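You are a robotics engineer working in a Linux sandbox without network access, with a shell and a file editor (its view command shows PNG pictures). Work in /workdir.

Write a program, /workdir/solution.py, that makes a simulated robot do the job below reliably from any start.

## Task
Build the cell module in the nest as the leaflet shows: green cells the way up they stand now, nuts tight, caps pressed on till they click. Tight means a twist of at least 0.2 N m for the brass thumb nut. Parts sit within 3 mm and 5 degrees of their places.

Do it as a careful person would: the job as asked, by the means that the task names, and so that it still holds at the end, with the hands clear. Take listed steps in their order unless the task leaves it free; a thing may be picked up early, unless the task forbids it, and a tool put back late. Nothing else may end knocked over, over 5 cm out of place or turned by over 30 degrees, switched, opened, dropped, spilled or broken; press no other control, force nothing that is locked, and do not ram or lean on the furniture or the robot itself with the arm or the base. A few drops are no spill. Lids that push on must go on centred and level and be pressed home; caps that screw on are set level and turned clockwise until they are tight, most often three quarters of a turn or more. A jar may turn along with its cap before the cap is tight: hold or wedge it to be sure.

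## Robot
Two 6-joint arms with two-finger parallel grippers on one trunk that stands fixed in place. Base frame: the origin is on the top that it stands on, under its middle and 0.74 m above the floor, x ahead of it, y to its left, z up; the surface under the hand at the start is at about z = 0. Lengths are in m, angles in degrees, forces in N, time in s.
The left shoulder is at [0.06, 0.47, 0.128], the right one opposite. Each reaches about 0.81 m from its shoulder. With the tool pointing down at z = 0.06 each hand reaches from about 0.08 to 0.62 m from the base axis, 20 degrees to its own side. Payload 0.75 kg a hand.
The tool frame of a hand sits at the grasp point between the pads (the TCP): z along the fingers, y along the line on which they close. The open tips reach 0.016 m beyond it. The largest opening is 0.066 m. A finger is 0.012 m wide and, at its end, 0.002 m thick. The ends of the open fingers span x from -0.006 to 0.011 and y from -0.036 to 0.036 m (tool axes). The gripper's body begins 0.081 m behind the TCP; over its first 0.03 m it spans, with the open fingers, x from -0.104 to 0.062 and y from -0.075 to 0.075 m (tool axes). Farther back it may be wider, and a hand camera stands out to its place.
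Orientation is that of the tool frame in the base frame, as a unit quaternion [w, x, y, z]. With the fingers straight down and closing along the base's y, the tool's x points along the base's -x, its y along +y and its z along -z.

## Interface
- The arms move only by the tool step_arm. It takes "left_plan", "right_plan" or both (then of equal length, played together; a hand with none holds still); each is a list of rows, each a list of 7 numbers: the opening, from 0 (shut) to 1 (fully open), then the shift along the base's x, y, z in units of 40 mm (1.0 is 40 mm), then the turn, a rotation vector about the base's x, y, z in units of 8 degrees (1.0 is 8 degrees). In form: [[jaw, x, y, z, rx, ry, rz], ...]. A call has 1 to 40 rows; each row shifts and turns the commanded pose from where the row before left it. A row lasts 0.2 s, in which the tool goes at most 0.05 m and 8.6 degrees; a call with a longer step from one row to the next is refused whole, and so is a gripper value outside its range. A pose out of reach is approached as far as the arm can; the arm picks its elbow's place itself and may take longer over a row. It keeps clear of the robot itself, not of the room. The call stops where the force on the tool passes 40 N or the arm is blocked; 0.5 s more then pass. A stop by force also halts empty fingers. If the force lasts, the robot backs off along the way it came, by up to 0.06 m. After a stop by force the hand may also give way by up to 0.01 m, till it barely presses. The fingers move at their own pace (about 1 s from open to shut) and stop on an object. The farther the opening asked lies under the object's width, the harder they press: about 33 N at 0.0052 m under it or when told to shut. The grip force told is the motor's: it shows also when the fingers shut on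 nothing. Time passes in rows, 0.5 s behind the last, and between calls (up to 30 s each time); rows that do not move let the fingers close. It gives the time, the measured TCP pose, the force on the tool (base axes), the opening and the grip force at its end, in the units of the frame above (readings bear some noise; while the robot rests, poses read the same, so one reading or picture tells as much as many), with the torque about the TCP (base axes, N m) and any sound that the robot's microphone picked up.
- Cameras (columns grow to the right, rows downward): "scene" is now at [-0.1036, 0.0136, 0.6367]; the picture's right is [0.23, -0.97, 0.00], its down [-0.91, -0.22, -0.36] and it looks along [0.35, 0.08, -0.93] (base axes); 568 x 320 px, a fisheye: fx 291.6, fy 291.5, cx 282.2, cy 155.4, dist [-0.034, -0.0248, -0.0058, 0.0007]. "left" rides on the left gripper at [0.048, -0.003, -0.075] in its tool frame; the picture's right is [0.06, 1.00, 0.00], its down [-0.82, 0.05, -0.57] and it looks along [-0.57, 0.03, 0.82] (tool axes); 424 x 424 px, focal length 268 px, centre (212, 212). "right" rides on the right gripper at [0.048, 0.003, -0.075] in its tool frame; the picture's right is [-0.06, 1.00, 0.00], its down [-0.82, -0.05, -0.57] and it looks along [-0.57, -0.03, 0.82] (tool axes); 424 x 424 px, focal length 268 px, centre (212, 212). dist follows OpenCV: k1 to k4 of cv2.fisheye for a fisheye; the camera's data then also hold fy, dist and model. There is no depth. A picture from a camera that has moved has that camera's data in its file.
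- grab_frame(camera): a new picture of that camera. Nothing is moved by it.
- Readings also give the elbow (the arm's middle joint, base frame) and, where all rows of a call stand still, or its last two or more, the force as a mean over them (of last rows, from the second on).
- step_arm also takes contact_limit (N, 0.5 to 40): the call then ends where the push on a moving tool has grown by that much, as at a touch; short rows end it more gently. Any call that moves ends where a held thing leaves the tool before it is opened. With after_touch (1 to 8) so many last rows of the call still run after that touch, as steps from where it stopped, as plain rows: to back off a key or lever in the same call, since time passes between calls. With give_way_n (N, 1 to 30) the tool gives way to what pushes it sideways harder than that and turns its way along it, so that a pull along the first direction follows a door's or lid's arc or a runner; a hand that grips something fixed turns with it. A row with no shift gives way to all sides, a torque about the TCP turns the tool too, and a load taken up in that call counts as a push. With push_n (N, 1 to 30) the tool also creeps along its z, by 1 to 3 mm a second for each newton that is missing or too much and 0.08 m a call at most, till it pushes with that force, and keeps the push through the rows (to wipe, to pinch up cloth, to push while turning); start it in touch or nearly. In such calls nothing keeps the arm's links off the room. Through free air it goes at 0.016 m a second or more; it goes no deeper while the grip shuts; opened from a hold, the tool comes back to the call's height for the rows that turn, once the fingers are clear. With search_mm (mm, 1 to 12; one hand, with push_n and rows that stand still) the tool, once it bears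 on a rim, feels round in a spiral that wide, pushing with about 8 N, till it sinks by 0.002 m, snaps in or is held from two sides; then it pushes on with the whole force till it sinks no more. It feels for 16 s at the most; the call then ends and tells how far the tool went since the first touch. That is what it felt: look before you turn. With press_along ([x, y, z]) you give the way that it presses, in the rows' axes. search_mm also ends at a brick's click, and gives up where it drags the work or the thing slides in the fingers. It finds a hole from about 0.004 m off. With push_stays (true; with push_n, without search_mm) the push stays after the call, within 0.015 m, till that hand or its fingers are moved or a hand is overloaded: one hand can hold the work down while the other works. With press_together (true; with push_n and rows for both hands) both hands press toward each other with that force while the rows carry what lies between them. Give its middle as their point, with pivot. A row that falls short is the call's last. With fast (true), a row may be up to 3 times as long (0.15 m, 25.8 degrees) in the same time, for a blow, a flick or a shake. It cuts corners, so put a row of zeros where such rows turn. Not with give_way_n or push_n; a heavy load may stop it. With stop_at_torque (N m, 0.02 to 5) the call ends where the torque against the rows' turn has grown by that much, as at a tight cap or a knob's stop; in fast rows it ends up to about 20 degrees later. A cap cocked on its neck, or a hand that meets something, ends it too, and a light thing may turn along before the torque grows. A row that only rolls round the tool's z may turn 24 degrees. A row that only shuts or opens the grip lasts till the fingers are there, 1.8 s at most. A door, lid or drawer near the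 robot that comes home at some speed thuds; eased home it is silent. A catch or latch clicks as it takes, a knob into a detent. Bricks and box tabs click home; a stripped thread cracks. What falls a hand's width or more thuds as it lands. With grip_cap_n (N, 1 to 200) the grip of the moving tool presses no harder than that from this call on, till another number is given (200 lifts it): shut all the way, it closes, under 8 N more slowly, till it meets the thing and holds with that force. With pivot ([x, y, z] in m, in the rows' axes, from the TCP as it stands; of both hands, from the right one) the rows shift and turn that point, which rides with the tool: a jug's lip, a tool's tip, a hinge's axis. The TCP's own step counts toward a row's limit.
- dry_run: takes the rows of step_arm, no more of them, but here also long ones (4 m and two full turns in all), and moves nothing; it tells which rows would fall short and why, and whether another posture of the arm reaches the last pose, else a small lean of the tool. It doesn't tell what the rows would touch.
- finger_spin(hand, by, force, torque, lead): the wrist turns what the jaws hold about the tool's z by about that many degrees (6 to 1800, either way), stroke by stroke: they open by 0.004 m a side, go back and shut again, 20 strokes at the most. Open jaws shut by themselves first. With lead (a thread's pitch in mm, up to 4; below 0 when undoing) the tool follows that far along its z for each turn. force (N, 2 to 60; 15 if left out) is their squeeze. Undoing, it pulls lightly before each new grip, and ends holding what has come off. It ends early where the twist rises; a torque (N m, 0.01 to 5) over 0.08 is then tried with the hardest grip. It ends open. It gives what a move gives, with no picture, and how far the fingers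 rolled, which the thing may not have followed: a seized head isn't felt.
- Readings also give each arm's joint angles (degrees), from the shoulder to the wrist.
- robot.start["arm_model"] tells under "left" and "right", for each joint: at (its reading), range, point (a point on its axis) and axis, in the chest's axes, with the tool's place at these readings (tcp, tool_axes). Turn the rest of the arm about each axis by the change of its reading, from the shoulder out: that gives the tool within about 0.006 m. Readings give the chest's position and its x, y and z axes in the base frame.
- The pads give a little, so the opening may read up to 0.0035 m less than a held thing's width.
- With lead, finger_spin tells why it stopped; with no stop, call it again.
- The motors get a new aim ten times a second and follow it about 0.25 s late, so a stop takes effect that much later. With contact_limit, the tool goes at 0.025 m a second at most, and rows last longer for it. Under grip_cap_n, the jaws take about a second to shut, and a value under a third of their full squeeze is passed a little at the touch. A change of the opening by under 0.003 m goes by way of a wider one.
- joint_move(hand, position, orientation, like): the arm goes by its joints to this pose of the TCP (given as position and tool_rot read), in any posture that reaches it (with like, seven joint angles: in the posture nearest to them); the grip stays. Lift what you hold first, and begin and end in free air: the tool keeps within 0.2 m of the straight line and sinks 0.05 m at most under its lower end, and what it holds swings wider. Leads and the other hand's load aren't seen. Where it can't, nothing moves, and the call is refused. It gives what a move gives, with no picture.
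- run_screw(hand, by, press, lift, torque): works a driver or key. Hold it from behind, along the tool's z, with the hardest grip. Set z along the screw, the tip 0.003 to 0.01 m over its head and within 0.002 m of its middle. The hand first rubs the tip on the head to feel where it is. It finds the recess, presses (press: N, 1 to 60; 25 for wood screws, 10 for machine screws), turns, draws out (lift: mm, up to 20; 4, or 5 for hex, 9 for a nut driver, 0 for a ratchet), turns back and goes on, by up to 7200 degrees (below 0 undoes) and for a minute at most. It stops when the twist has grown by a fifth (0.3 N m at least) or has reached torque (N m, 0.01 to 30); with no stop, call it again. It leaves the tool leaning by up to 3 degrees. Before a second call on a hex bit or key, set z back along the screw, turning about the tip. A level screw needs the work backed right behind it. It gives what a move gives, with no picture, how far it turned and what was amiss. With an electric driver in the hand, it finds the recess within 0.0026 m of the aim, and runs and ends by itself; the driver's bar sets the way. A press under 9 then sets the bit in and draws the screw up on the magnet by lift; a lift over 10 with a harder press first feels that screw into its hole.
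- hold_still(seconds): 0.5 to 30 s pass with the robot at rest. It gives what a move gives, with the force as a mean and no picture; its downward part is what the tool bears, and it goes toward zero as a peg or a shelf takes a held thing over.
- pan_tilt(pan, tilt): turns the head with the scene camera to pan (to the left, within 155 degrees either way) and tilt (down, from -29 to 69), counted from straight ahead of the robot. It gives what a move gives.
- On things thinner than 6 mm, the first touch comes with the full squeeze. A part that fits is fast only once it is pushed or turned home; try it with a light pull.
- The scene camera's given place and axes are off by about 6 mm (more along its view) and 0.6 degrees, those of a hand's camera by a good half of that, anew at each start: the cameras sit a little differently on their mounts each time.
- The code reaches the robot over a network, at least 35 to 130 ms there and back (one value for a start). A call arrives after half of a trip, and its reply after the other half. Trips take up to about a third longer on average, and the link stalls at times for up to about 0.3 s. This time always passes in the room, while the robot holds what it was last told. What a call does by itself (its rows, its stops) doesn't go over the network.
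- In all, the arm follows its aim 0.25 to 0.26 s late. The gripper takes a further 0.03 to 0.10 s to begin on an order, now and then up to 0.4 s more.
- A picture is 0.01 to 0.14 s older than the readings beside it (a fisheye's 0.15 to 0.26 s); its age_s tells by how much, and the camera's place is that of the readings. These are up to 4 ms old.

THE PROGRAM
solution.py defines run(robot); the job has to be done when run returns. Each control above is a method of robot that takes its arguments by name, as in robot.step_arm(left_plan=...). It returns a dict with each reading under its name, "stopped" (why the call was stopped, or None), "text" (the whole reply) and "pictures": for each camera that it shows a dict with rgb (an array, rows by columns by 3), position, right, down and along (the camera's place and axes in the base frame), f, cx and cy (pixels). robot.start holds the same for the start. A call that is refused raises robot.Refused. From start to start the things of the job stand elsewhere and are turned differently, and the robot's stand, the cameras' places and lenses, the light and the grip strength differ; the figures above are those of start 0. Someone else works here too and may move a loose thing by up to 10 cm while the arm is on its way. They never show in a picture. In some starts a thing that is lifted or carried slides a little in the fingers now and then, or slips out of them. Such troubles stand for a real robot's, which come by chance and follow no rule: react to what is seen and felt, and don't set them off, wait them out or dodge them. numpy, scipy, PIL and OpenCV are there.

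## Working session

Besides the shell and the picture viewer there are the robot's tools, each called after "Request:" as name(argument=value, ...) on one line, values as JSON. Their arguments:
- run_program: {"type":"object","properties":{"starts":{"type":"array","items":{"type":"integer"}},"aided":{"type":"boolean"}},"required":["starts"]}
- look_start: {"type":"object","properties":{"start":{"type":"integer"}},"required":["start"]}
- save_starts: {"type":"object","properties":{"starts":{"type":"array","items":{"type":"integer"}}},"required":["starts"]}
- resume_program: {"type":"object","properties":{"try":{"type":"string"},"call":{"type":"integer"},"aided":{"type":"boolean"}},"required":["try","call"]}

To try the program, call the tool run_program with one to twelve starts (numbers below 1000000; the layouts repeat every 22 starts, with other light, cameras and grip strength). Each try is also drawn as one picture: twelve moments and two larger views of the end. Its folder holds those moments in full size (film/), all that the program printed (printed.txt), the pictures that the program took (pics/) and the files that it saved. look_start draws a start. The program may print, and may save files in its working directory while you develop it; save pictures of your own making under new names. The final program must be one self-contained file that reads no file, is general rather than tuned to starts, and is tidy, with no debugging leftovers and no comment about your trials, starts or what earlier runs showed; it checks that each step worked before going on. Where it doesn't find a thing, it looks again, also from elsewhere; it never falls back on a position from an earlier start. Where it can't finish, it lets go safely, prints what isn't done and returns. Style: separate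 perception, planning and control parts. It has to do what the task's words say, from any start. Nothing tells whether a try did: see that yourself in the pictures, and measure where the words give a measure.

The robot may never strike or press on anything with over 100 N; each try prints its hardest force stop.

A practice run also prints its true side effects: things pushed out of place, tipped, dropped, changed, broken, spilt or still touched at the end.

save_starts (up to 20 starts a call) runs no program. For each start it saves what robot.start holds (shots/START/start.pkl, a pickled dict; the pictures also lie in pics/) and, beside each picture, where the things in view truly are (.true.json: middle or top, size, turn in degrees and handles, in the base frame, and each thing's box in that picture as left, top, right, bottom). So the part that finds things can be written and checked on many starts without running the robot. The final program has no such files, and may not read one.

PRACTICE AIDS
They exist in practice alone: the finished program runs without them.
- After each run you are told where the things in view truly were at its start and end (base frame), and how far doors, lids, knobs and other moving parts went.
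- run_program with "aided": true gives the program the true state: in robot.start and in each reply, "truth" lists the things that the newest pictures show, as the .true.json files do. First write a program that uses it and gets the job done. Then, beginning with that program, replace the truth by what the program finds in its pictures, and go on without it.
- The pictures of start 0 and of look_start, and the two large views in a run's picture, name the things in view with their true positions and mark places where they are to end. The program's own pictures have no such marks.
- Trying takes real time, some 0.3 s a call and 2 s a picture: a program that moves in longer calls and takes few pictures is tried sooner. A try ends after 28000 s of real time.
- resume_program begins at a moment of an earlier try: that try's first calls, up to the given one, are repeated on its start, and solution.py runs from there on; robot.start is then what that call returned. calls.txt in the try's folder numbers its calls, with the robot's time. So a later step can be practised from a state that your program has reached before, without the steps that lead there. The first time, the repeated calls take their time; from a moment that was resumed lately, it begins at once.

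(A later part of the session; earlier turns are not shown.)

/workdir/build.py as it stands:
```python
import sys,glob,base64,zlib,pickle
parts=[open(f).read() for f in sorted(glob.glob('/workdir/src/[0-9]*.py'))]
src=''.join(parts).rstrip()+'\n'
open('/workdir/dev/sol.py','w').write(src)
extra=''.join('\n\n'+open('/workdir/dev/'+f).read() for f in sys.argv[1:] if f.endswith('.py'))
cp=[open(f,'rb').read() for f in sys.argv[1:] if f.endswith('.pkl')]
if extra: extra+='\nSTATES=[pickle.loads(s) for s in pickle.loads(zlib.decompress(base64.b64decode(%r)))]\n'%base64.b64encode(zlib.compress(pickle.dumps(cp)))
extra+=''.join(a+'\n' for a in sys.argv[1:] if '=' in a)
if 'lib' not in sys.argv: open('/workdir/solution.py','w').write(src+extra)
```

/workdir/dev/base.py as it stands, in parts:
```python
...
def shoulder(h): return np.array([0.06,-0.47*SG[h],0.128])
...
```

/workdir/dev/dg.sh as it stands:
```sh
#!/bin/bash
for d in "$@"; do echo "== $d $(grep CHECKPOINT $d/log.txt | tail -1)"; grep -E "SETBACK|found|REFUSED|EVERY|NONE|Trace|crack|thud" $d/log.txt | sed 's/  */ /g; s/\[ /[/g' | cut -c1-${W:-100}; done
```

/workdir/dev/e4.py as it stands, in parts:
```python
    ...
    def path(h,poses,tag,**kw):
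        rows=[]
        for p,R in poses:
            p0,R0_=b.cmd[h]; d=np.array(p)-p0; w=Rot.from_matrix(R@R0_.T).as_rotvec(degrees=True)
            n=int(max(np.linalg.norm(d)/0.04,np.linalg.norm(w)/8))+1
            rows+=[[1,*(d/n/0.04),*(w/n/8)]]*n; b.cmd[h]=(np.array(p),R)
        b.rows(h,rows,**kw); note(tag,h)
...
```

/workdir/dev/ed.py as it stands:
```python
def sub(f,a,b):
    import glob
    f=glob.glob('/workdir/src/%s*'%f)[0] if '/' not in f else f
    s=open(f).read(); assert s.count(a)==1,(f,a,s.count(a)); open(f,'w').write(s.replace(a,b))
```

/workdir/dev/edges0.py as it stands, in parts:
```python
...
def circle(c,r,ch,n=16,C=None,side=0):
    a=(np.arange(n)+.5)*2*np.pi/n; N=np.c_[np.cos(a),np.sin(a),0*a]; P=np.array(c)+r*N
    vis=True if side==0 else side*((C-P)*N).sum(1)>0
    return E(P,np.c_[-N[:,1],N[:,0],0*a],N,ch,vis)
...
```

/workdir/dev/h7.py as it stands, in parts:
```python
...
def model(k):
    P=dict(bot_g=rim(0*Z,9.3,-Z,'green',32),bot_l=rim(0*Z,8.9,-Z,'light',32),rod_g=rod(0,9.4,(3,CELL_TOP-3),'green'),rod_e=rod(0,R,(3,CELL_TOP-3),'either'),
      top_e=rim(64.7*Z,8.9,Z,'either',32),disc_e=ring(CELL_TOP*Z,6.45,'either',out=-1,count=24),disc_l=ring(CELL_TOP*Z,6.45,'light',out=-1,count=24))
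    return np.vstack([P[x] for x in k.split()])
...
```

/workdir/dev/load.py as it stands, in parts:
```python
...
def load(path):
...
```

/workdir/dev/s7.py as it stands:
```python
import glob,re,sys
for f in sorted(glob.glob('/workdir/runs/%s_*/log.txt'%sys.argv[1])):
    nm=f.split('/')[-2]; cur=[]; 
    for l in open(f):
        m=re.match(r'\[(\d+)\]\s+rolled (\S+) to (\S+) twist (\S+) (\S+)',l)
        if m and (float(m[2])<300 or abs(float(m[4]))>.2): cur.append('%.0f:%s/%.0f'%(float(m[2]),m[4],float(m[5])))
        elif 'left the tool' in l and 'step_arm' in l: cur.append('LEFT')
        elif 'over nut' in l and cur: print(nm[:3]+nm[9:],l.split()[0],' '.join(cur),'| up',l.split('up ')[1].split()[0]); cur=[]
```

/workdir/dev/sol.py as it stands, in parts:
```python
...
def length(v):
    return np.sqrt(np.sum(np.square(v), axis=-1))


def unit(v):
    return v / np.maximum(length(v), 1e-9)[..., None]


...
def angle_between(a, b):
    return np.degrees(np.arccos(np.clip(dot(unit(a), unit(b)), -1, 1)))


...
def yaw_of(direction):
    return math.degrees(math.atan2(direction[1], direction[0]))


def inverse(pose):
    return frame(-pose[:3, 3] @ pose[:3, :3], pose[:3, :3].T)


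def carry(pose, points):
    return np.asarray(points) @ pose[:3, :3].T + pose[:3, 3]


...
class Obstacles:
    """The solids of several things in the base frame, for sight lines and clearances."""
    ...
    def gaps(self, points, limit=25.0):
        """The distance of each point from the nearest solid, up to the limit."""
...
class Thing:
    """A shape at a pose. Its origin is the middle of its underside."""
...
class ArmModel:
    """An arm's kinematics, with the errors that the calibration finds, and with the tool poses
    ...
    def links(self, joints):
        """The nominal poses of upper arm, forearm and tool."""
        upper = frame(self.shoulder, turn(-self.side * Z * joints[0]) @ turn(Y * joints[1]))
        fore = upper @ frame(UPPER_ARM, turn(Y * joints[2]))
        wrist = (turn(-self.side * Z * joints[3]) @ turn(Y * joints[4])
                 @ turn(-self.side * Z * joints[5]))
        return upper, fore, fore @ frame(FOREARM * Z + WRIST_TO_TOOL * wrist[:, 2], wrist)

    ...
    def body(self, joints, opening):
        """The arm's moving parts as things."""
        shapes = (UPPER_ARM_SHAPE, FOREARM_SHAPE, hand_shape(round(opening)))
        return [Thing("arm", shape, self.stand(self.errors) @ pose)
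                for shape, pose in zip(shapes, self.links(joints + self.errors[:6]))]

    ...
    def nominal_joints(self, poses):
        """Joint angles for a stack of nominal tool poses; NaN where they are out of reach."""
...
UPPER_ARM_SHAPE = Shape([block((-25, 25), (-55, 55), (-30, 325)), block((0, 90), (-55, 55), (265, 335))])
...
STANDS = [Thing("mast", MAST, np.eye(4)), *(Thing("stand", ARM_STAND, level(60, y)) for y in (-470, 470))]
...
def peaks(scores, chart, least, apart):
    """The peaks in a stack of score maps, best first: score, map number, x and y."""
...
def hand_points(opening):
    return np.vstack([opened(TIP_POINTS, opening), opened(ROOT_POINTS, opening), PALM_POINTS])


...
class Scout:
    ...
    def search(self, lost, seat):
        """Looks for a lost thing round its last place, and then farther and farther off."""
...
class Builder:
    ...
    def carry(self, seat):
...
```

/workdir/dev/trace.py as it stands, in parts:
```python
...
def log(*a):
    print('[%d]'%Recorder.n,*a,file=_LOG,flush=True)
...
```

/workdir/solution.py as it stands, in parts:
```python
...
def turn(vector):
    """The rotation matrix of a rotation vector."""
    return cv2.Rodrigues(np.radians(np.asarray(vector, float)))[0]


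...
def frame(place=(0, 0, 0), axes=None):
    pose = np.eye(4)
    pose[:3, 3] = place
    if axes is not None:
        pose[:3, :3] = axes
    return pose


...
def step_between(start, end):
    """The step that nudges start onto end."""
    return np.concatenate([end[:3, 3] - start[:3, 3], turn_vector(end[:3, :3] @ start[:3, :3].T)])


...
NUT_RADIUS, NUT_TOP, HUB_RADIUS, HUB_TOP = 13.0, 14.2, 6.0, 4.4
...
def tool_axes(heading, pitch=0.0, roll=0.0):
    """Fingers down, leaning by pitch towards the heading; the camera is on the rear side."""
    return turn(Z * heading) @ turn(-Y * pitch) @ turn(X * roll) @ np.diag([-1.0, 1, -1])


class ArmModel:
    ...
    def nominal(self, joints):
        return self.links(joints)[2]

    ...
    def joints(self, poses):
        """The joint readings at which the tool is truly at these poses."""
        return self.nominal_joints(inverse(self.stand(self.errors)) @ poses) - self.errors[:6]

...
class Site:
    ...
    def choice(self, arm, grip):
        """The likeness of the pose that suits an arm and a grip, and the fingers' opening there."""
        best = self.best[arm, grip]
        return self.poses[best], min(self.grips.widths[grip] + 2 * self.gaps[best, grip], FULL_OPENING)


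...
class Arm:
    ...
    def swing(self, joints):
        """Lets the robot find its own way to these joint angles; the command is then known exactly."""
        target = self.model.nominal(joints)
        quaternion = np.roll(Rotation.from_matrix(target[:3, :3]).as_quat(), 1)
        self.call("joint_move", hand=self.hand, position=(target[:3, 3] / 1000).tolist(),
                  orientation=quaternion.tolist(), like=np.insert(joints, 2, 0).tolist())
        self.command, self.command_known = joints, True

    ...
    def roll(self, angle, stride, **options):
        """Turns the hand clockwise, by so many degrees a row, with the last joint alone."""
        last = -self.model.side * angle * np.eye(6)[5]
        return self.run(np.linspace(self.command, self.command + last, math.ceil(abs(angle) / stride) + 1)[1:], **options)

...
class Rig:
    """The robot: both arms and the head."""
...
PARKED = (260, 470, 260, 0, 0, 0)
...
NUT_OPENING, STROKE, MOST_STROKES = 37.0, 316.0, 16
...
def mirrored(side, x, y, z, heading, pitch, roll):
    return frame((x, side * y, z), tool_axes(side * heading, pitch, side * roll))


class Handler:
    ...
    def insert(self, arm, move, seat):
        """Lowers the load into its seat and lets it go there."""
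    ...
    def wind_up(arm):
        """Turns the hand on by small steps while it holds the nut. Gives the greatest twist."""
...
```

```bash
cd /workdir && bash dev/dg.sh runs/029* | uniq -f1 -c | head -70; python dev/s7.py '029'; grep -E "PLAN|SETBACK|found|>>" runs/029_start49/log.txt | awk -F'[][]' '$2>=350' | sed 's/  */ /g; s/hand out of reach, approached as far as the arm can//' | cut -c1-220 | head -40
```

```text
      1 == runs/029_start22 [659] CHECKPOINT end cpu 147
      1 [647] SETBACK the red cap does not sit in its seat
      1 [656] found red cap 0.64 [272.5 -88.7 91.1] [0.4 -0.2 59.5] tilt 0
      1 == runs/029_start25 [805] CHECKPOINT end cpu 154
      1 [508] SETBACK the nut does not sit in its seat
      1 [518] found nut 0.65 [271.7 83.4 85.1] [0.1 -0.1 -60.4] tilt 0
      1 == runs/029_start49 [466] CHECKPOINT end cpu 154
      1 [136] SETBACK the cell slipped out of the fingers
      1 [147] found cell 0.75 [122. 131.8 8.9] [-87. 55.8 87. ] tilt 90
      1 [403] SETBACK the fingers missed the plate
      1 [413] found plate 0.66 [197.2 -434.4 -0. ] [-0. 0. 90.9] tilt 0
     18 [414] SETBACK the arm fell short
      1 == runs/029_start54 [709] CHECKPOINT end cpu 152
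      1 [85] found cell 0.79 [327. 323. 10.] [-89.4 52.9 90.2] tilt 89
      1 [433] SETBACK the nut is not where it was
      1 [442] found nut 0.70 [481.2 -211.6 -0. ] [0. 0. -0.] tilt 0
      1 == runs/029_start62 [747] CHECKPOINT end cpu 173
      1 [85] found cell 0.80 [190.4 503.1 8.9] [-10.4 89.6 10.4] tilt 90
      1 [85] found cell 0.56 [348.4 196.1 8.9] [-68.6 69.7 68.6] tilt 90
02922 [511] 291:-0.25/25 -0:0.22/25 2:0.30/25 3:0.29/25 2:0.32/25 2:0.37/25 2:0.42/25 | up 1.4
02922 [592] 297:-0.27/25 -0:0.20/25 2:0.28/25 3:0.32/25 2:0.42/25 | up 1.0
02925 [508] 126:-0.19/22 -0:0.19/22 2:0.22/22 2:0.39/21 2:0.37/21 | up 8.6
02925 [540] 4:-0.11/26 -0:0.19/25 2:0.26/25 2:0.37/26 3:0.26/26 2:0.26/26 3:0.28/26 4:0.10/26 2:0.16/26 3:0.18/25 2:0.17/25 2:0.23/25 2:0.25/25 | up 2.0
02925 [558] 17:-0.16/25 0:0.16/25 2:0.28/25 4:0.19/25 2:0.22/25 2:0.26/25 2:0.21/24 4:0.09/24 1:0.34/24 2:0.46/24 | up 2.5
02925 [641] 314:0.31/26 | up 1.9
02925 [660] 17:-0.10/25 0:0.31/25 3:0.27/26 3:0.22/26 2:0.33/26 3:0.25/26 4:0.14/25 1:0.26/25 3:0.18/25 2:0.19/25 2:0.25/25 2:0.23/25 3:0.10/24 | up 1.8
02925 [679] 18:-0.11/25 -0:0.23/25 2:0.33/26 2:0.35/26 3:0.30/26 2:0.28/26 3:0.28/26 4:0.11/26 2:0.24/26 3:0.20/25 3:0.19/25 2:0.20/25 2:0.23/25 | up 1.8
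02925 [699] 18:-0.12/26 -0:0.24/25 2:0.33/25 2:0.37/26 3:0.33/26 3:0.35/26 3:0.33/26 3:0.23/26 2:0.19/26 3:0.15/25 2:0.19/26 2:0.16/25 2:0.20/26 | up 1.6
02925 [718] 22:-0.11/26 -0:0.23/25 2:0.24/26 2:0.34/26 2:0.33/26 3:0.30/26 4:0.11/26 2:0.22/26 3:0.13/25 2:0.20/26 2:0.21/26 2:0.25/26 4:-0.06/25 | up 1.6
02925 [739] 23:-0.01/26 0:0.30/25 2:0.32/26 3:0.27/26 3:0.20/26 3:0.19/26 2:0.17/26 3:0.15/26 2:0.08/26 3:0.08/26 2:0.04/26 2:0.15/26 2:0.22/26 | up 2.3
02925 [758] 25:-0.08/26 -0:0.21/26 2:0.36/26 3:0.31/26 2:0.34/26 3:0.27/26 4:0.13/26 1:0.29/25 3:0.15/25 2:0.16/25 2:0.20/25 2:0.20/25 2:0.24/24 | up 2.2
02954 [521] 294:-0.29/25 -0:0.16/25 2:0.32/25 2:0.36/25 2:0.37/25 2:0.47/25 | up 4.8
02954 [626] 294:-0.21/26 -0:0.20/26 2:0.28/26 3:0.24/26 3:0.16/26 3:0.21/26 3:0.06/25 2:0.15/25 2:0.20/25 2:0.34/25 2:0.42/25 | up 2.3
02962 [576] 298:-0.24/25 -0:0.09/25 1:0.25/25 2:0.34/25 2:0.39/25 2:0.41/25 2:0.41/25 3:0.53/25 | up 2.0
02962 [678] 295:-0.23/25 -0:0.12/25 1:0.35/25 2:0.36/25 2:0.41/25 2:0.39/25 2:0.49/25 | up 2.4
[356] PLAN cell left cost 7.27 final [123. 132.3 9. ] [-50.2 -79.5 -50.2] lean 45 45 grip [10.3 0. 65.7] [ 0. -135. 0.] open 32 32
[375] PLAN aluminium bar right cost 0.92 via [ 77.5 -156.5 0. ] [ 0. 0. -135.] [ 308.3 -312.5 7.6] [ 12.5 6. 123. ] lean 11 0 grip [-15.2 -1.3 29. ] [173.9 46.6 0. ] open 24 24
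[392] PLAN plate right cost 0.01 final [ 275.8 -374.6 0. ] [ -0. -0. -86.] lean 0 0 grip [-2.5 0. 18.5] [180. 0. 0.] open 66 66
[403] SETBACK the fingers missed the plate
[413] found plate 0.66 [ 197.2 -434.4 -0. ] [-0. 0. 90.9] tilt 0
[413] PLAN plate right cost 2.61 final [ 197.2 -434.4 -0. ] [ -0. -0. -89.1] lean 10 10 grip [-32.6 0. 17.9] [179.3 0. 15.7] open 66 66
[414] >> step_arm ('', ["right : row 26 (row 26: the arm would meet the robot's body; short by 0.003 m and 0.0 degrees)"])
[414] SETBACK the arm fell short
[414] PLAN plate right cost 4.20 final [ 197.2 -434.4 -0. ] [ -0. -0. -89.1] lean 20 20 grip [-30.1 0. 20.6] [ 0. 160. 0.] open 66 66
[418] >> step_arm ('', ["right : row 1 (row 1: the arm would meet the robot's body; short by 0.005 m and 0.0 degrees)"])
[418] SETBACK the arm fell short
[418] PLAN plate right cost 5.11 final [ 196.9 -434.7 0. ] [ 0. -0. -89.3] lean 10 10 grip [-32.6 0. 17.9] [179.3 0. 15.7] open 66 66
[420] >> step_arm ('', ["right : row 2 (row 2: the arm would meet the robot's body; short by 0.001 m and 6.0 degrees)"])
[420] SETBACK the arm fell short
[420] PLAN plate right cost 6.70 final [ 196.9 -434.7 0. ] [ 0. -0. -89.3] lean 20 20 grip [-30.1 0. 20.6] [ 0. 160. 0.] open 66 66
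[422] >> step_arm ('', ["right : row 1 (row 1: the arm would meet the robot's body; short by 0.006 m and 4.0 degrees)"])
[422] SETBACK the arm fell short
[422] PLAN plate right cost 7.61 final [ 196.9 -434.7 0. ] [ 0. -0. -89.3] lean 10 10 grip [-32.6 0. 17.9] [179.3 0. 15.7] open 66 66
[424] >> step_arm ('', ["right : row 2 (row 2: the arm would meet the robot's body; short by 0.002 m and 6.0 degrees)"])
[424] SETBACK the arm fell short
[424] PLAN plate right cost 9.20 final [ 196.9 -434.7 0. ] [ 0. -0. -89.3] lean 20 20 grip [-30.1 0. 20.6] [ 0. 160. 0.] open 66 66
[426] >> step_arm ('', ["right : row 2 (row 2: the arm would meet the robot's body; short by 0.003 m and 4.0 degrees)"])
[426] SETBACK the arm fell short
[426] PLAN plate right cost 10.11 final [ 196.9 -434.7 0. ] [ 0. -0. -89.3] lean 10 10 grip [-32.6 0. 17.9] [179.3 0. 15.7] open 66 66
[428] >> step_arm ('', ["right : row 6 (row 6: the arm would meet the robot's body; short by 0.001 m and 6.0 degrees)"])
[428] SETBACK the arm fell short
[428] PLAN plate right cost 11.09 via [ 329.5 -289.5 0. ] [ 0. 0. -135.] [ 196.9 -434.7 0. ] [ 0. -0. -89.3] lean 40 40 grip [-38.3 0. 15.9] [169.1 0. 61.6] open 66 66
[432] >> step_arm ('', ["right : row 2 (row 2: the arm would meet the robot's body; short by 0.003 m and 0.0 degrees)"])
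[432] SETBACK the arm fell short
[432] PLAN plate right cost 11.70 final [ 197.2 -434.5 0. ] [ -0. -0. -89.2] lean 20 20 grip [-30.1 0. 20.6] [ 0. 160. 0.] open 66 66
[434] >> step_arm ('', ["right : row 21 (row 21: the arm would meet the robot's body; short by 0.0 m and 5.0 degrees)"])
[434] SETBACK the arm fell short
[434] PLAN plate right cost 12.61 final [ 197.2 -434.5 0. ] [ -0. -0. -89.2] lean 10 10 grip [-32.6 0. 17.9] [179.3 0. 15.7] open 66 66
[436] >> step_arm ('', ["right : row 18 (row 18: the arm would meet the robot's body; short by 0.001 m and 6.0 degrees)"])
[436] SETBACK the arm fell short
[436] PLAN plate right cost 12.87 via [ 329.5 -289.5 0. ] [ 0. 0. 180.] [ 197.2 -434.5 0. ] [-0. 0. 90.8] lean 50 50 grip [36.4 0. 17.8] [163.1 0. -76.1] open 66 66
[441] >> step_arm ('', ["right : row 2 (row 2: the arm would meet the robot's body; short by 0.009 m and 0.0 degrees)"])
[441] SETBACK the arm fell short
[441] PLAN plate right cost 13.59 via [ 326. -289.5 0. ] [ 0. 0. -135.] [ 196.8 -437.9 0. ] [ -0. -0. -89.1] lean 40 40 grip [-38.3 0. 15.9] [169.1 0. 61.6] open 66 66
[446] >> step_arm ('', ["right : row 2 (row 2: the arm would meet the robot's body; short by 0.008 m and 0.0 degrees)"])
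```

```bash
cd /workdir/dev && cat > s14.py <<'EOF'
import glob,re,sys,numpy as np
for f in sorted(glob.glob('/workdir/runs/02[6-9]_*/log.txt')):
    nm=f.split('/')[-2]; free=[]; peaks=[]; cur=None
    def flush():
        global free,peaks
        if free or peaks: print(nm[:3]+nm[9:],'free',' '.join('%.2f'%x for x in free),'| peaks',' '.join('%.2f'%x for x in peaks))
        free=[];peaks=[]
    for l in open(f):
        m=re.match(r'\[(\d+)\]\s+rolled (\S+) to (\S+) twist (\S+) (\S+)',l)
        if m:
            a,t=float(m[2]),float(m[4])
            if a>305: free.append(t)
            elif a>4.4 or t<-0.07 and a>3.9: peaks.append(-1)
            else:
                if not peaks: peaks.append(-1)
                peaks[-1]=max(peaks[-1],t)
        elif 'PLAN' in l: flush()
    flush()
EOF
python s14.py; grep -m1 -A3 "shut" /workdir/runs/029_start25/log.txt | head -2; python - <<'EOF'
import pickle,glob,numpy as np
for f in sorted(glob.glob('/workdir/runs/02[6-9]_*/rec.pkl')):
    g={'left':[],'right':[]}
    with open(f,'rb') as h:
        while True:
            try: n,k,r=pickle.load(h)
            except EOFError: break
            if isinstance(r,dict) and 'left_grip_force' in r:
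                for hand in g:
                    if 0.024<r[hand+'_width']<0.027 and r[hand+'_grip_force']>10: g[hand].append(r[hand+'_grip_force'])
    print(f.split('/')[-2],{h:round(float(np.median(v)),1) for h,v in g.items() if v})
EOF
```

```text
02629 free 0.02 0.00 0.01 0.07 0.02 | peaks 0.44
02629 free 0.07 -0.01 0.06 -0.01 0.03 0.09 | peaks 0.44
02632 free 0.07 0.05 0.05 0.03 0.05 0.07 0.16 | peaks 0.42
02632 free 0.09 0.01 0.04 0.06 0.07 0.05 0.41 | peaks 0.39 0.17 0.42
02637 free 0.07 0.05 0.04 0.05 0.02 0.09 | peaks 0.46
02637 free 0.06 0.01 -0.01 0.02 0.12 0.03 0.09 | peaks 0.47
02641 free 0.03 0.03 0.00 0.01 0.10 0.02 0.27 | peaks 0.08 0.44
02641 free 0.04 0.07 -0.01 0.01 0.06 -0.03 0.20 | peaks 0.54
02720 free 0.02 0.09 0.00 0.02 0.08 0.04 -0.21 | peaks 0.43
02720 free 0.01 0.04 0.06 0.09 0.06 0.03 0.08 | peaks 0.43
02721 free -0.01 0.02 0.05 0.05 0.06 0.08 -0.12 | peaks 0.44
02721 free 0.05 0.06 0.08 0.03 0.08 0.08 | peaks 0.42
02748 free 0.01 0.01 0.06 0.04 0.03 0.02 0.22 | peaks 0.46
02748 free 0.05 0.00 0.01 0.08 0.05 0.00 | peaks 0.45
02751 free -0.01 0.04 0.02 0.01 0.03 0.05 | peaks 0.43
02751 free 0.07 0.06 0.04 0.04 0.08 0.06 | peaks 0.48
02761 free -0.04 -0.03 -0.01 -0.01 0.00 0.03 | peaks 0.45
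02761 free 0.03 0.04 0.09 0.03 0.00 0.07 0.01 0.16 | peaks 0.38 0.47
02824 free 0.06 0.02 0.03 0.08 0.01 0.04 | peaks 0.45
02824 free -0.02 0.03 0.13 0.00 -0.02 0.01 0.03 | peaks 0.41 0.58
02828 free 0.05 0.04 0.07 0.04 0.08 0.08 0.25 | peaks -1.00 0.56
02828 free -0.02 0.07 0.03 0.00 0.02 0.05 0.26 | peaks 0.36 0.47
02840 free -0.02 0.04 -0.02 0.08 0.01 -0.02 0.11 | peaks 0.40 0.50
02840 free 0.00 0.02 0.01 -0.01 0.07 0.04 0.05 -0.16 | peaks 0.42
02857 free 0.09 0.05 0.02 0.02 0.08 -0.02 0.15 | peaks 0.45
02857 free -0.01 0.08 -0.04 0.07 0.08 0.07 0.00 0.26 | peaks 0.34 -1.00 0.54
02858 free 0.01 0.06 0.05 -0.01 0.07 0.04 | peaks 0.43
02858 free 0.03 0.05 0.05 0.02 0.08 0.04 -0.20 | peaks 0.48
02922 free 0.07 0.03 0.06 0.03 0.07 0.05 | peaks 0.42
02922 free 0.08 0.11 0.02 0.04 0.06 0.12 | peaks 0.42
02925 free -0.02 0.05 0.06 0.01 -0.01 0.05 0.02 0.03 | peaks 0.39 0.37 0.46
02925 free 0.04 0.01 0.01 0.07 0.00 0.05 -0.01 0.31 | peaks 0.33 0.35 0.37 0.34 0.32 0.36
02954 free 0.04 0.04 0.05 0.07 0.06 0.04 | peaks 0.47
02954 free -0.03 0.02 0.04 -0.01 -0.01 0.00 0.12 | peaks 0.42
02962 free -0.01 0.04 0.00 0.09 0.01 0.07 | peaks 0.53
02962 free 0.04 0.02 0.04 0.03 0.05 0.03 | peaks 0.49
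[92]     shut 57.7 [-3.1 -2.9  5.3]
[95]   sight 0.72 moved [-1.05  0.11  0.97 -0.03 -0.38 -0.03] slack [-0.32 -0.01 -0.15] off [-2.2   0.83 51.4   0.04  0.3   0.17]
026_start29 {'left': 33.1, 'right': 33.0}
026_start32 {'left': 24.1, 'right': 23.9}
026_start37 {'right': 33.0}
026_start39 {}
026_start41 {'left': 25.9, 'right': 26.1}
027_start20 {'left': 33.0, 'right': 32.9}
027_start21 {'left': 30.1, 'right': 30.0}
027_start48 {'left': 24.1, 'right': 24.0}
027_start51 {'left': 33.0, 'right': 33.0}
027_start61 {'left': 25.0}
028_start24 {'left': 25.8, 'right': 26.1}
028_start28 {'left': 19.9, 'right': 20.0}
028_start40 {'left': 29.1, 'right': 28.9}
028_start57 {'left': 24.0}
028_start58 {'left': 33.0, 'right': 33.0}
029_start22 {'left': 33.0, 'right': 33.1}
029_start25 {'left': 21.0, 'right': 21.0}
029_start49 {}
029_start54 {'left': 32.8, 'right': 33.0}
029_start62 {'left': 33.1, 'right': 33.0}
```

```bash
cd /workdir/dev && cat > /tmp/e5.py <<'EOF'
import sys; sys.path.insert(0,'/workdir/dev')
from ed import sub
sub('60','''# The twist that is read at a tight nut: 0.2 N m and the friction of the wrist, with a wide margin
# and, for fingers that keep slipping short of that, with a narrow one.
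TIGHT, JUST_TIGHT = 0.42, 0.36
''','''# The twist that is read at a tight nut: 0.2 N m and the friction of the wrist, with a wide margin
# and, for a weak grip that keeps slipping short of that, with a narrow one.
TIGHT, JUST_TIGHT = 0.42, 0.30
''')
sub('60','''                if self.wind_up(arm) < needed:
                    needed = max(JUST_TIGHT, needed - 0.02)
''','''                if not self.wind_up(arm, needed):
                    needed = max(JUST_TIGHT, needed - 0.05)
''')
sub('60','''    def wind_up(arm):
        """Turns the hand on by small steps while it holds the nut. Gives the greatest twist."""
        twist = arm.twist
        for _ in range(12):
            if twist < TIGHT and arm.rolled < STROKE / 2 + 8 and arm.opening > 2 * NUT_RADIUS - 5:
                arm.roll(2.5, 2.5)
                twist = max(twist, arm.twist)
        return twist
''','''    def wind_up(arm, needed):
        """Turns the hand on by small steps while it holds the nut. Tells whether the twist got as high as needed."""
        for _ in range(9):
            if arm.twist < needed and arm.rolled < STROKE / 2 + 8 and arm.opening > 2 * NUT_RADIUS - 5:
                arm.roll(2.5, 2.5)
        return arm.twist >= needed
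''')
EOF
python /tmp/e5.py; cat > probe_body.py <<'EOF'
import pickle
def run(robot):
    rig=Rig(robot); rng=np.random.default_rng(1); out=[]
    for arm in rig.arms: arm.swing(arm.model.joints(mirrored(arm.model.side,*PARKED)))
    for k in range(N):
        arm=rig.arms[k%2]; m=arm.model
        az=-m.side*rng.uniform(-20,85); z=rng.choice([rng.uniform(15,110),rng.uniform(15,260)])
        lean=rng.choice([rng.uniform(0,25),rng.uniform(0,60)]); dirn=rng.uniform(-110,110); spin=rng.uniform(-165,165)
        if rng.random()<.25: lean=rng.uniform(0,25); dirn=rng.uniform(-180,180)
        axes=turn(Z*az)@turn(turn(Z*dirn)@-Y*lean)@tool_axes(spin)
        out_=turn(Z*az)@X; jaw=float(rng.choice([.36,.5,1.0]))
        poses=[m.nominal(arm.command),frame(m.shoulder*(1,1,0)+out_*380+Z*260,turn(Z*az)@tool_axes(spin/2))]+[frame(m.shoulder*(1,1,0)+out_*r+Z*z,axes) for r in np.arange(380,380-38*8,-8.0)]
        rows=[[jaw,*(step_between(a,b)/np.repeat([40,8],3)).tolist()] for a,b in zip(poses,poses[1:])]
        try: r=robot.dry_run(**{arm.hand+'_plan':rows}); t=r['text']
        except robot.Refused as e: t='REFUSED %s'%e
        out.append((arm.hand,jaw,np.array(poses),t))
        if k<4: print(t[:900])
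    pickle.dump(out,open('body.pkl','wb'))
EOF
cd .. && python build.py probe_body.py N=600 && sed -i 's/^STATES=.*$//' solution.py
```

```text
(no output)
```

Request:
run_program(starts=[49])

```text
start 49: the program ran to its end; ended at 33 s after 602 calls; force stops 0; side effects: none; picture: runs/030_start49/film.png
truly, at the start (base frame, m): black cell carrier middle [0.112, -0.245, 0.042], turned -6.0 degrees; green battery cell middle [0.163, -0.067, 0.033], turned -161.0 degrees; green battery cell middle [0.078, 0.093, 0.033], turned -24.0 degrees; green battery cell middle [0.202, 0.383, 0.033], turned 102.0 degrees; green battery cell middle [0.279, 0.339, 0.033], turned -16.0 degrees; green battery cell middle [0.391, 0.19, 0.033], turned 14.0 degrees; green battery cell middle [0.406, 0.104, 0.033], turned -89.0 degrees; green battery cell middle [0.415, 0.263, 0.033], turned 15.0 degrees; green battery cell middle [0.434, 0.166, 0.033], turned 33.0 degrees; green battery cell middle [0.142, 0.34, 0.033], turned 72.0 degrees; green battery cell middle [0.035, 0.288, 0.033], turned -21.0 degrees; green battery cell middle [0.159, 0.086, 0.033], turned 150.0 degrees; green battery cell middle [0.127, 0.135, 0.033], turned 65.0 degrees; black top plate middle [0.278, -0.376, 0.009], turned -86.0 degrees; aluminium busbar middle [0.313, -0.314, 0.018], turned 123.0 degrees; copper busbar middle [0.438, -0.026, 0.011], turned -85.0 degrees
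truly, at the end (base frame, m): black cell carrier middle [0.112, -0.245, 0.042], turned -6.0 degrees; green battery cell middle [0.163, -0.067, 0.033], turned -161.0 degrees; green battery cell middle [0.078, 0.093, 0.033], turned -24.0 degrees; green battery cell middle [0.202, 0.383, 0.033], turned 102.0 degrees; green battery cell middle [0.279, 0.339, 0.033], turned -16.0 degrees; green battery cell middle [0.391, 0.19, 0.033], turned 14.0 degrees; green battery cell middle [0.406, 0.104, 0.033], turned -89.0 degrees; green battery cell middle [0.415, 0.263, 0.033], turned 15.0 degrees; green battery cell middle [0.434, 0.166, 0.033], turned 33.0 degrees; green battery cell middle [0.142, 0.34, 0.033], turned 72.0 degrees; green battery cell middle [0.035, 0.288, 0.033], turned -21.0 degrees; green battery cell middle [0.159, 0.086, 0.033], turned 150.0 degrees; green battery cell middle [0.127, 0.135, 0.033], turned 65.0 degrees; black top plate middle [0.278, -0.376, 0.009], turned -86.0 degrees; aluminium busbar middle [0.313, -0.314, 0.018], turned 123.0 degrees; copper busbar middle [0.438, -0.026, 0.011], turned -85.0 degrees
left hand would fall short: row 31, 32, 33, 34, 35, 36, 37, 38, 39 (row 31: the arm would meet the robot's body; short by 0.009 m and 0.0 degrees; no clear posture reaches the last pose from here)
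right hand would fall short: row 31, 32, 33, 34, 35, 36, 37, 38, 39 (row 31: the arm would meet the robot's body; short by 0.004 m and 0.0 degrees; no clear posture reaches the last pose from here)
left hand would fall short: row 39 (row 39: joint 6 at its end (1 is at the shoulder); short by 0.007 m and 0.0 degrees; another posture of the arm reaches the last pose)
every row is in reach
```

```bash
cd /workdir/dev && cat > b3.py <<'EOF'
from load import *
import re,collections
D=pickle.load(open('/workdir/runs/030_start49/body.pkl','rb'))
why=collections.Counter(); B=[]; FREE=[]
for hand,jaw,poses,t in D:
    m=ArmModel(hand); g=re.search(r'\(row (\d+): ([^;]*); short by (\S+) m and (\S+) deg',t)
    if not g: why[t[:30]]+=1; FREE+=[(hand,jaw,p) for p in poses[2:]]; continue
    why[g[2][:40]]+=1; k=int(g[1]); FREE+=[(hand,jaw,p) for p in poses[2:k]]
    if 'body' in g[2] and k>3:
        p=poses[k].copy(); d=unit(poses[k-1][:3,3]-p[:3,3]); p[:3,3]+=d*min(8,1000*float(g[3])); B.append((hand,jaw,p))
def local(hand,p):
    m=ArmModel(hand); return m,m.nominal_joints(p)
if __name__=='__main__':
    print(why,len(B),len(FREE))
    rows=[]
    for hand,jaw,p in B:
        m,j=local(hand,p); q=p.copy(); q[:2,3]-=m.shoulder[:2]
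        H=carry(q,hand_points(jaw*66)); rr=length(H[:,:2])
        rows.append((length(q[:2,3]),q[2,3],angle_between(q[:3,2],-Z),jaw,*j))
    rows=np.array(rows)
    for r in rows[np.argsort(rows[:,1])][::9]: print(r.round(1))
EOF
python b3.py
```

```text
Counter({"the arm would meet the robot's body": 408, 'every row is in reach': 146, 'joint 6 at its end (1 is at the shoulder': 39, 'joint 5 at its end (1 is at the shoulder': 4, "the arm can't take that pose from this p": 2, 'joint 1 at its end (1 is at the shoulder': 1}) 407 18200
[ 217.    15.2   21.6    1.    49.    -9.3  150.1  -32.8   42.8 -114. ]
[ 201.    17.4   24.4    0.5   40.   -12.2  153.6   36.2   44.4 -128.2]
[ 196.    19.4   12.     1.    48.5  -17.2  153.6   17.1   39.9 -113.8]
[188.   21.8  12.7   0.5  81.9 -21.1 156.1 -16.9  38.9 100.2]
[ 167.    24.2   24.1    0.5  -32.5   -5.5  144.3   15.1   62.4 -134.4]
[184.   25.5  10.8   0.5  -7.2 -17.7 152.1 -15.   46.5 131.8]
[164.   27.7  14.6   0.4  44.  -19.  153.4 -17.7  51.8 -10.6]
[192.   30.1  24.3   0.4   6.3 -16.3 153.5  33.1  48.8  98.1]
[184.   33.   56.4   0.4  87.    4.3 154.1 -51.7  68.4  89.9]
[140.   36.3   3.3   0.4  68.  -30.5 157.6   4.1  52.7   2.8]
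[171.   38.1   8.4   0.5 -27.2 -24.2 153.5  10.9  49.8  21.2]
[162.   40.1   5.4   0.5  30.4 -27.8 155.1  -5.9  49.9 161.5]
[ 146.    43.2   23.3    0.5   20.1  -12.   145.6   10.7   67.9 -160.7]
[177.   44.6  17.    0.4 -11.2 -36.1 160.5   1.9  38.7 133.6]
[140.   47.8  13.9   1.   -1.4 -43.8 162.5 -10.7  50.6  13.3]
[179.   49.1   8.2   1.   51.8 -27.5 153.1   7.8  49.   52.5]
[185.   51.7  12.    0.5  34.6 -29.8 154.4  -9.7  45.9 -42.4]
[137.   54.1   6.1   0.5  77.3 -38.  157.6  -5.7  56.8  -3.3]
[164.   56.9   9.9   0.4  51.4 -25.4 150.1  10.9  59.   87.2]
[228.   59.8  56.7   0.5 -66.6 -12.1 163.8  78.   58.1 -35.2]
[164.   62.8   9.6   1.   56.3 -30.6 152.1  11.3  57.2 -96.4]
[132.   66.4  18.2   0.4  53.  -40.6 158.   20.3  64.1 -25.8]
[135.   69.   12.4   0.5  18.4 -26.2 148.2  -3.9  69.9  -7.6]
[139.   71.5   0.6   0.5  10.2 -36.6 152.8  -0.6  63.4  24.8]
[ 155.    73.1    0.9    0.4   82.1  -32.8  150.5    0.8   61.8 -105.1]
[177.   76.8  28.8   0.5 101.  -48.9 162.  -22.5  44.7 -52.8]
[148.   78.1   8.8   0.4  81.  -42.5 154.8  -3.4  59.5  63.5]
[160.   79.8  12.9   1.    6.8 -34.9 151.3  14.4  62.   97.9]
[154.   82.2  14.7   0.5 -13.6 -21.9 142.6  -4.8  73.4  65.3]
[188.   84.3  59.7   0.5 124.4 -27.8 169.6 -65.3  70.6  71.7]
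[163.   85.7  17.7   0.4  46.8 -47.2 156.5  -5.6  53.7 129.9]
[148.   87.    8.7   0.4 -13.1 -33.3 148.3   8.7  68.6 -84.7]
[ 156.    89.4   16.4    1.   -32.8  -43.6  154.1   15.6   61.1 -155.2]
[152.   92.   17.4   0.4  38.4 -45.6 154.6  16.5  62.3  14.5]
[128.   93.2  19.1   0.4  94.4 -36.7 150.7 -17.6  75.4  15.3]
[ 108.    94.6   24.3    0.4  106.4  -42.9  154.7  -21.7   80.8 -104.1]
[148.   97.7  30.1   0.5 100.4 -34.8 152.1 -29.6  75.  -25.1]
[106.  100.2  24.6   0.4  94.6 -52.7 157.2 -24.1  82.4  65.4]
[147.  101.8  20.1   0.4  14.3 -50.1 154.9  18.6  65.3  18.2]
[146.  104.7   8.7   0.4  -4.7 -45.4 150.6  -3.4  66.8 -97.4]
[ 100.   106.8   11.9    1.    14.4  -58.3  154.8  -10.8   78.2 -135. ]
[112.  111.5  33.4   0.5  49.6 -35.8 151.  -25.   87.9 -16.3]
[ 98.  123.5  22.6   0.4 -41.5 -60.6 154.2  22.6  88.4 112.2]
[106.  133.8  32.6   0.5  32.1 -37.6 147.  -22.9  94.2 -41.5]
[ 88.  150.7  18.9   0.4  70.5 -48.5 144.5 -14.6  96.  116.5]
[ 87.  201.9  48.3   1.  -39.2 -47.8 145.2  30.5 121.1 -45.6]
```

```bash
cd /workdir/dev && cat > b4.py <<'EOF'
from b3 import *
rows=[];pts=[]
for hand,jaw,p in B:
    m,j=local(hand,p); H=carry(p,hand_points(jaw*66))
    up=m.links(j)[0]
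    a=Obstacles([STANDS[1 if hand=='right' else 2]]).gaps(H,150); b=Obstacles([Thing('u',UPPER_ARM_SHAPE,up)]).gaps(H,150)
    h=H[a.argmin()]-m.shoulder*(1,1,0); hb=carry(inverse(up),H[b.argmin()])
    rows.append((a.min(),b.min(),length(h[:2]),h[2],*hand_points(jaw*66)[a.argmin()],*hb,*hand_points(jaw*66)[b.argmin()],j[2],j[4]))
rows=np.array(rows); np.set_printoptions(suppress=True,linewidth=200)
im=np.full((700,1400,3),255,np.uint8)
for r in rows:
    cv2.circle(im,(int(100+r[0]*5),int(600-r[1]*5)),2,(0,0,0),-1)
    cv2.circle(im,(int(800+r[2]*3),int(650-r[3]*2)),2,(0,0,255) if r[0]<r[1] else (255,0,0),-1)
for v in range(0,120,20): cv2.putText(im,str(v),(100+v*5,690),0,.4,(0,0,0)); cv2.putText(im,str(v),(5,600-v*5),0,.4,(0,0,0))
for v in range(0,300,25): cv2.putText(im,str(v),(800+v*3,690),0,.4,(0,0,0)); cv2.putText(im,str(v),(760,650-v*2),0,.4,(0,0,0))
cv2.imwrite('../tmp/m.png',im)
print(np.percentile(np.minimum(rows[:,0],rows[:,1]),[0,5,25,50,75,95,100]))
for r in rows[np.argsort(-np.minimum(rows[:,0],rows[:,1]))][:200:10]: print(r.round(0))
EOF
python b4.py
```

```text
[-25.  -14.4   0.   13.   22.   33.   45. ]
[  45.   75.  148.   62.    8.  -16.   16.  100.   48.   61. -118.   26.  -97.  140.   80.]
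[ 37.  72. 143.  53.  10.  18.   6.  97.  23. -40.  17.  78. -73. 148.  62.]
[  33.   53.   97.  184.   45.   45. -146.   79.   23.  -70.   17.   78.  -73.  154.   46.]
[ 32.  69. 139.  49.   8.  13.  16.  94. -35. -98.   9. -16.  10. 144.  73.]
[ 30.  61. 137.  44. -22. -56. -28.  87. -40. -70. -31. -78. -73. 154.  40.]
[ 29.  46.  96. 163.  17. -78. -97.  71. -56. -39.  17. -78. -73. 154.  58.]
[ 27.  47.  94. 147.  58. -12. -93.  72.  36. -56.  58. -12. -73. 156.  52.]
[ 27.  59.  94. 148. -31.  78. -97.  85.   4. -41. -31.  78. -73. 149.  54.]
[  25.   49.   91.  174.   45.  -45. -134.   75.   -7.  -70.   17.  -78.  -73.  155.   55.]
[ 23.  54.  92. 138. -31. -78. -97.  79.   2. -50. -31. -78. -73. 151.  50.]
[ 22.  49.  80. 173. -31.  62. -76.  75. -45. -76. -12.  24.  -5. 147.  75.]
[ 21.  40.  81. 172.  38.  12. -73.  65.  16. -71.  19.  30. -28. 151.  73.]
[  20.   56.  127.   36.  -15.   48.  -12.   82.   90.  -17. -118.   26.  -97.  152.   49.]
[ 19.  42. 127.  32.  15.  48. -12.  67.  28. -53.  17.  78. -97. 158.  39.]
[ 18.  35.  85. 149.  25. -38. -52.  60. -23. -60.  23. -59. -40. 152.  74.]
[ 18.  49.  86. 148.  17. -78. -97.  74.  13. -44.  17. -78. -73. 152.  54.]
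[ 17.  37.  84. 163.  17.  78. -97.  60.  38. -68.  23.  59. -40. 153.  59.]
[ 16.  54. 126.  32.  10. -18.   6.  80.  29. -42.  58. -12. -73. 153.  59.]
[ 15.  44. 125.  30.  13. -45.  -5.  70.  98. -28.  19.  36. -28. 152.  79.]
[ 27.  14.  79. 178.  -2. -33.  16.  39.  69.  45.  -7. -40.   6. 144. 110.]
```

View /workdir/tmp/m.png

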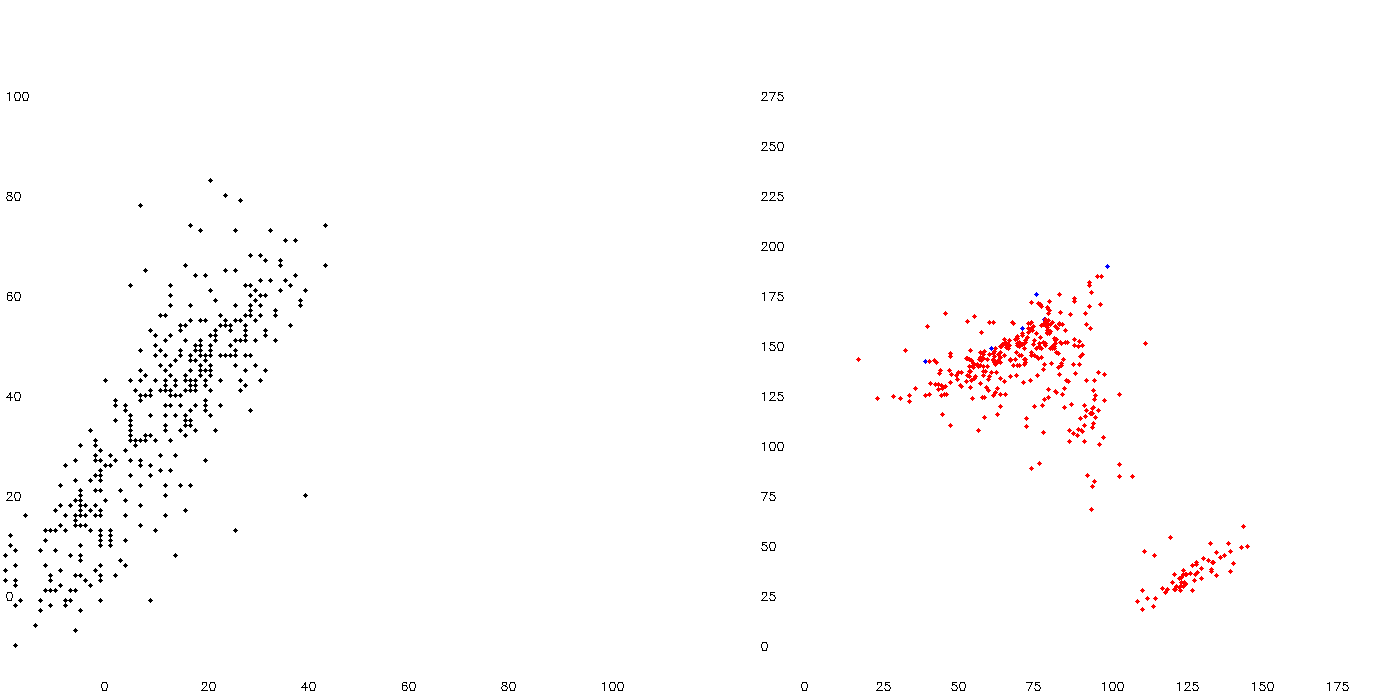

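```bash
cd /workdir/dev && cat > b5.py <<'EOF'
from b3 import *
from scipy.optimize import least_squares
np.set_printoptions(suppress=True,linewidth=200,precision=0)
def loc(L):
    P=np.array([p for _,_,p in L]); P[:,:2,3]-=np.array([ArmModel(h).shoulder[:2] for h,_,_ in L]); return P,np.array([j*66 for _,j,_ in L])
P,J=loc(B); PF,JF=loc(FREE); k=length(PF[:,:2,3])<240; PF,JF=PF[k][::3],JF[k][::3]
def gap(x,P,J,nh,nb):
    H=x[:5*nh].reshape(nh,5); Bd=x[5*nh:].reshape(nb,2)
    c=np.concatenate([H[:,:3],H[:,:3]*(1,-1,1)]); w=np.concatenate([H[:,4],-H[:,4]]); rad=np.tile(H[:,3],2)
    c=c[None]+(J[:,None]/200*w)[...,None]*Y
    W=np.einsum('nij,nkj->nki',P[:,:3,:3],c)+P[:,None,:3,3]
    d=np.hypot(length(W[...,:2])[...,None],W[...,2:]-Bd[:,0])-Bd[:,1]-rad[:,None]
    return d.reshape(len(P),-1).min(1)
for H0,B0 in [([(0,0,-100,50,0),(0,20,-10,15,100)],[(100,90),(20,100)]),
              ([(0,0,-160,50,0),(0,45,-85,30,0),(-70,0,-110,30,0),(0,10,-10,15,100)],[(100,80),(20,100)]),
              ([(0,0,-160,50,0),(0,45,-85,30,0),(-70,0,-110,30,0),(0,10,0,15,100),(0,15,-45,20,100),(30,0,-85,20,0)],[(130,60),(70,70),(0,110)])]:
    nh,nb=len(H0),len(B0); x0=np.concatenate([np.ravel(H0),np.ravel(B0)]).astype(float)
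    f=lambda x:np.concatenate([gap(x,P,J,nh,nb),np.minimum(0,gap(x,PF,JF,nh,nb)),.01*(x-x0)])
    r=least_squares(f,x0,loss='soft_l1',f_scale=4,max_nfev=60); g=gap(r.x,P,J,nh,nb)
    print(r.x[:5*nh].reshape(-1,5),r.x[5*nh:].reshape(-1,2),np.percentile(g,[0,5,25,50,75,95,99,100]))
    az=np.array([yaw_of(p[:3,3])*(-1 if h=='left' else 1) for p,(h,_,_) in zip(P,B)])
    print([(a,round(g[(az>a)&(az<a+15)].mean(),1)) for a in range(-20,85,15)])
EOF
python b5.py
```

```text
[[ -5.  28. -79.  38. -18.]
 [  2.  35. -24.  11.   6.]] [[172.  38.]
 [ 17. 136.]] [-16. -10.  -4.   1.   6.  12.  22.  54.]
[(-20, np.float64(2.6)), (-5, np.float64(0.4)), (10, np.float64(1.6)), (25, np.float64(3.3)), (40, np.float64(0.7)), (55, np.float64(2.1)), (70, np.float64(-1.0))]
[[   3.   -1. -129.   41.   -7.]
 [  -2.   35.  -48.   41.   -5.]
 [ -21.    6. -134.   78.  -22.]
 [  20.   29.   -4.    6.   63.]] [[ 34. 107.]
 [ 25. 114.]] [-18. -10.  -4.   1.   6.  16.  30.  48.]
[(-20, np.float64(2.8)), (-5, np.float64(0.8)), (10, np.float64(2.0)), (25, np.float64(3.8)), (40, np.float64(0.5)), (55, np.float64(3.1)), (70, np.float64(0.3))]
[[   4.    0. -159.   36.   -0.]
 [  -2.   33.  -73.   41.  -18.]
 [ -74.   14. -124.   26.   -5.]
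 [   1.   34.  -24.   21.    8.]
 [  -4.   21.  -54.   15.  102.]
 [  35.    9.  -85.   14.   -0.]] [[165.  33.]
 [ 70.  70.]
 [ 15. 127.]] [-17. -10.  -3.   1.   5.  11.  16.  31.]
[(-20, np.float64(2.8)), (-5, np.float64(0.6)), (10, np.float64(1.0)), (25, np.float64(3.1)), (40, np.float64(0.5)), (55, np.float64(1.2)), (70, np.float64(-1.5))]
```

```bash
cd /workdir/dev && cat > b6.py <<'EOF'
from b3 import *
from scipy.optimize import least_squares
np.set_printoptions(suppress=True,linewidth=200,precision=0)
def loc(L):
    P=np.array([p for _,_,p in L]); P[:,:2,3]-=np.array([ArmModel(h).shoulder[:2] for h,_,_ in L]); return P,np.array([j*66 for _,j,_ in L])
P,J=loc(B); PF,JF=loc(FREE); k=length(PF[:,:2,3])<240; PF,JF=PF[k][::3],JF[k][::3]
def gap(x,P,nh):
    H=x[:4*nh].reshape(nh,4); Bd=x[4*nh:].reshape(-1,2)
    c=np.concatenate([H[:,:3],H[:,:3]*(1,-1,1)]); rad=np.tile(H[:,3],2)
    W=np.einsum('nij,kj->nki',P[:,:3,:3],c)+P[:,None,:3,3]
    d=np.hypot(length(W[...,:2])[...,None],W[...,2:]-Bd[:,0])-Bd[:,1]-rad[:,None]
    return d.reshape(len(P),-1).min(1)
if __name__=='__main__':
  for H0,B0 in [([(4,0,-159,36),(-2,30,-73,41),(-74,14,-124,26),(0,36,-24,21)],[(165,33),(15,127)]),
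              ([(4,0,-159,36),(-2,30,-73,41),(-74,14,-124,26),(0,36,-24,21),(35,0,-85,20),(0,30,5,10)],[(165,33),(100,70),(15,127)]),
              ([(4,0,-159,36),(-2,30,-73,41),(-74,14,-124,26),(0,36,-24,21),(35,0,-85,20),(0,30,5,10),(0,0,-220,36)],[(200,40),(140,50),(70,70),(-40,170)])]:
    nh=len(H0); x0=np.concatenate([np.ravel(H0),np.ravel(B0)]).astype(float)
    f=lambda x:np.concatenate([gap(x,P,nh),np.minimum(0,gap(x,PF,nh)),.01*(x-x0)])
    r=least_squares(f,x0,loss='soft_l1',f_scale=8,max_nfev=80); g=gap(r.x,P,nh)
    print(r.x[:4*nh].reshape(-1,4),r.x[4*nh:].reshape(-1,2),np.percentile(g,[0,5,25,50,75,95,99,100]),[g[J==j].mean().round(1) for j in np.unique(J)])
  for name,pts in (('full',lambda j:hand_points(66)),('jaw',hand_points)):
    for B0 in ([(165,33),(15,127)],[(165,33),(100,70),(-40,170)]):
        W=np.array([carry(p,pts(j)) for p,j in zip(P,J)]); R,H=length(W[...,:2]),W[...,2]
        g=lambda x:(np.hypot(R[...,None],H[...,None]-x[::2])-x[1::2]).reshape(len(P),-1).min(1)
        r=least_squares(lambda x:np.append(g(x),.01*(x-np.ravel(B0))),np.ravel(B0).astype(float),loss='soft_l1',f_scale=8); print(name,r.x,np.percentile(g(r.x),[0,5,25,50,75,95,99,100]))
EOF
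python b6.py
```

```text
[[   8.   -0. -148.   39.]
 [  -1.   28.  -76.   50.]
 [-126.   47. -117.  -12.]
 [   0.   34.  -27.   31.]] [[170.  24.]
 [ 15. 120.]] [-17. -10.  -3.   1.   6.  12.  16.  27.] [np.float64(1.0), np.float64(0.9), np.float64(1.0)]
[[   8.    0. -145.   52.]
 [  -1.   30.  -75.   62.]
 [-155.   76.  -97.  -31.]
 [ -14.   46.  -26.   30.]
 [ 137.   32.  -62.  -56.]
 [  12.   43.  -15.   29.]] [[167.  13.]
 [ 88.  45.]
 [ 19. 104.]] [-16. -10.  -3.   1.   5.  11.  16.  25.] [np.float64(0.7), np.float64(1.2), np.float64(0.7)]
[[ -65.   40.  -93.   30.]
 [  12.   42.  -12.   42.]
 [-150.   71.  -99.  -13.]
 [  -1.   27.  -79.   80.]
 [  74.   18.  -61.  -11.]
 [ -15.   45.  -28.   45.]
 [ 242.   93. -298. -161.]] [[206. -19.]
 [139.   6.]
 [ 13.  76.]
 [ 17.  91.]] [-16. -10.  -3.   1.   5.  11.  17.  28.] [np.float64(0.7), np.float64(1.0), np.float64(0.9)]
full [167.  32.   1. 132.] [-28. -14.  -5.   0.   5.   9.  13.  31.]
full [167.  32.  89.  52.   1. 132.] [-28. -14.  -5.   0.   5.   9.  13.  31.]
jaw [165.  36.   7. 133.] [-34. -17.  -6.  -0.   7.  16.  22.  33.]
jaw [159.  39.  59.  80.   4. 135.] [-33. -17.  -6.  -0.   7.  16.  22.  33.]
```

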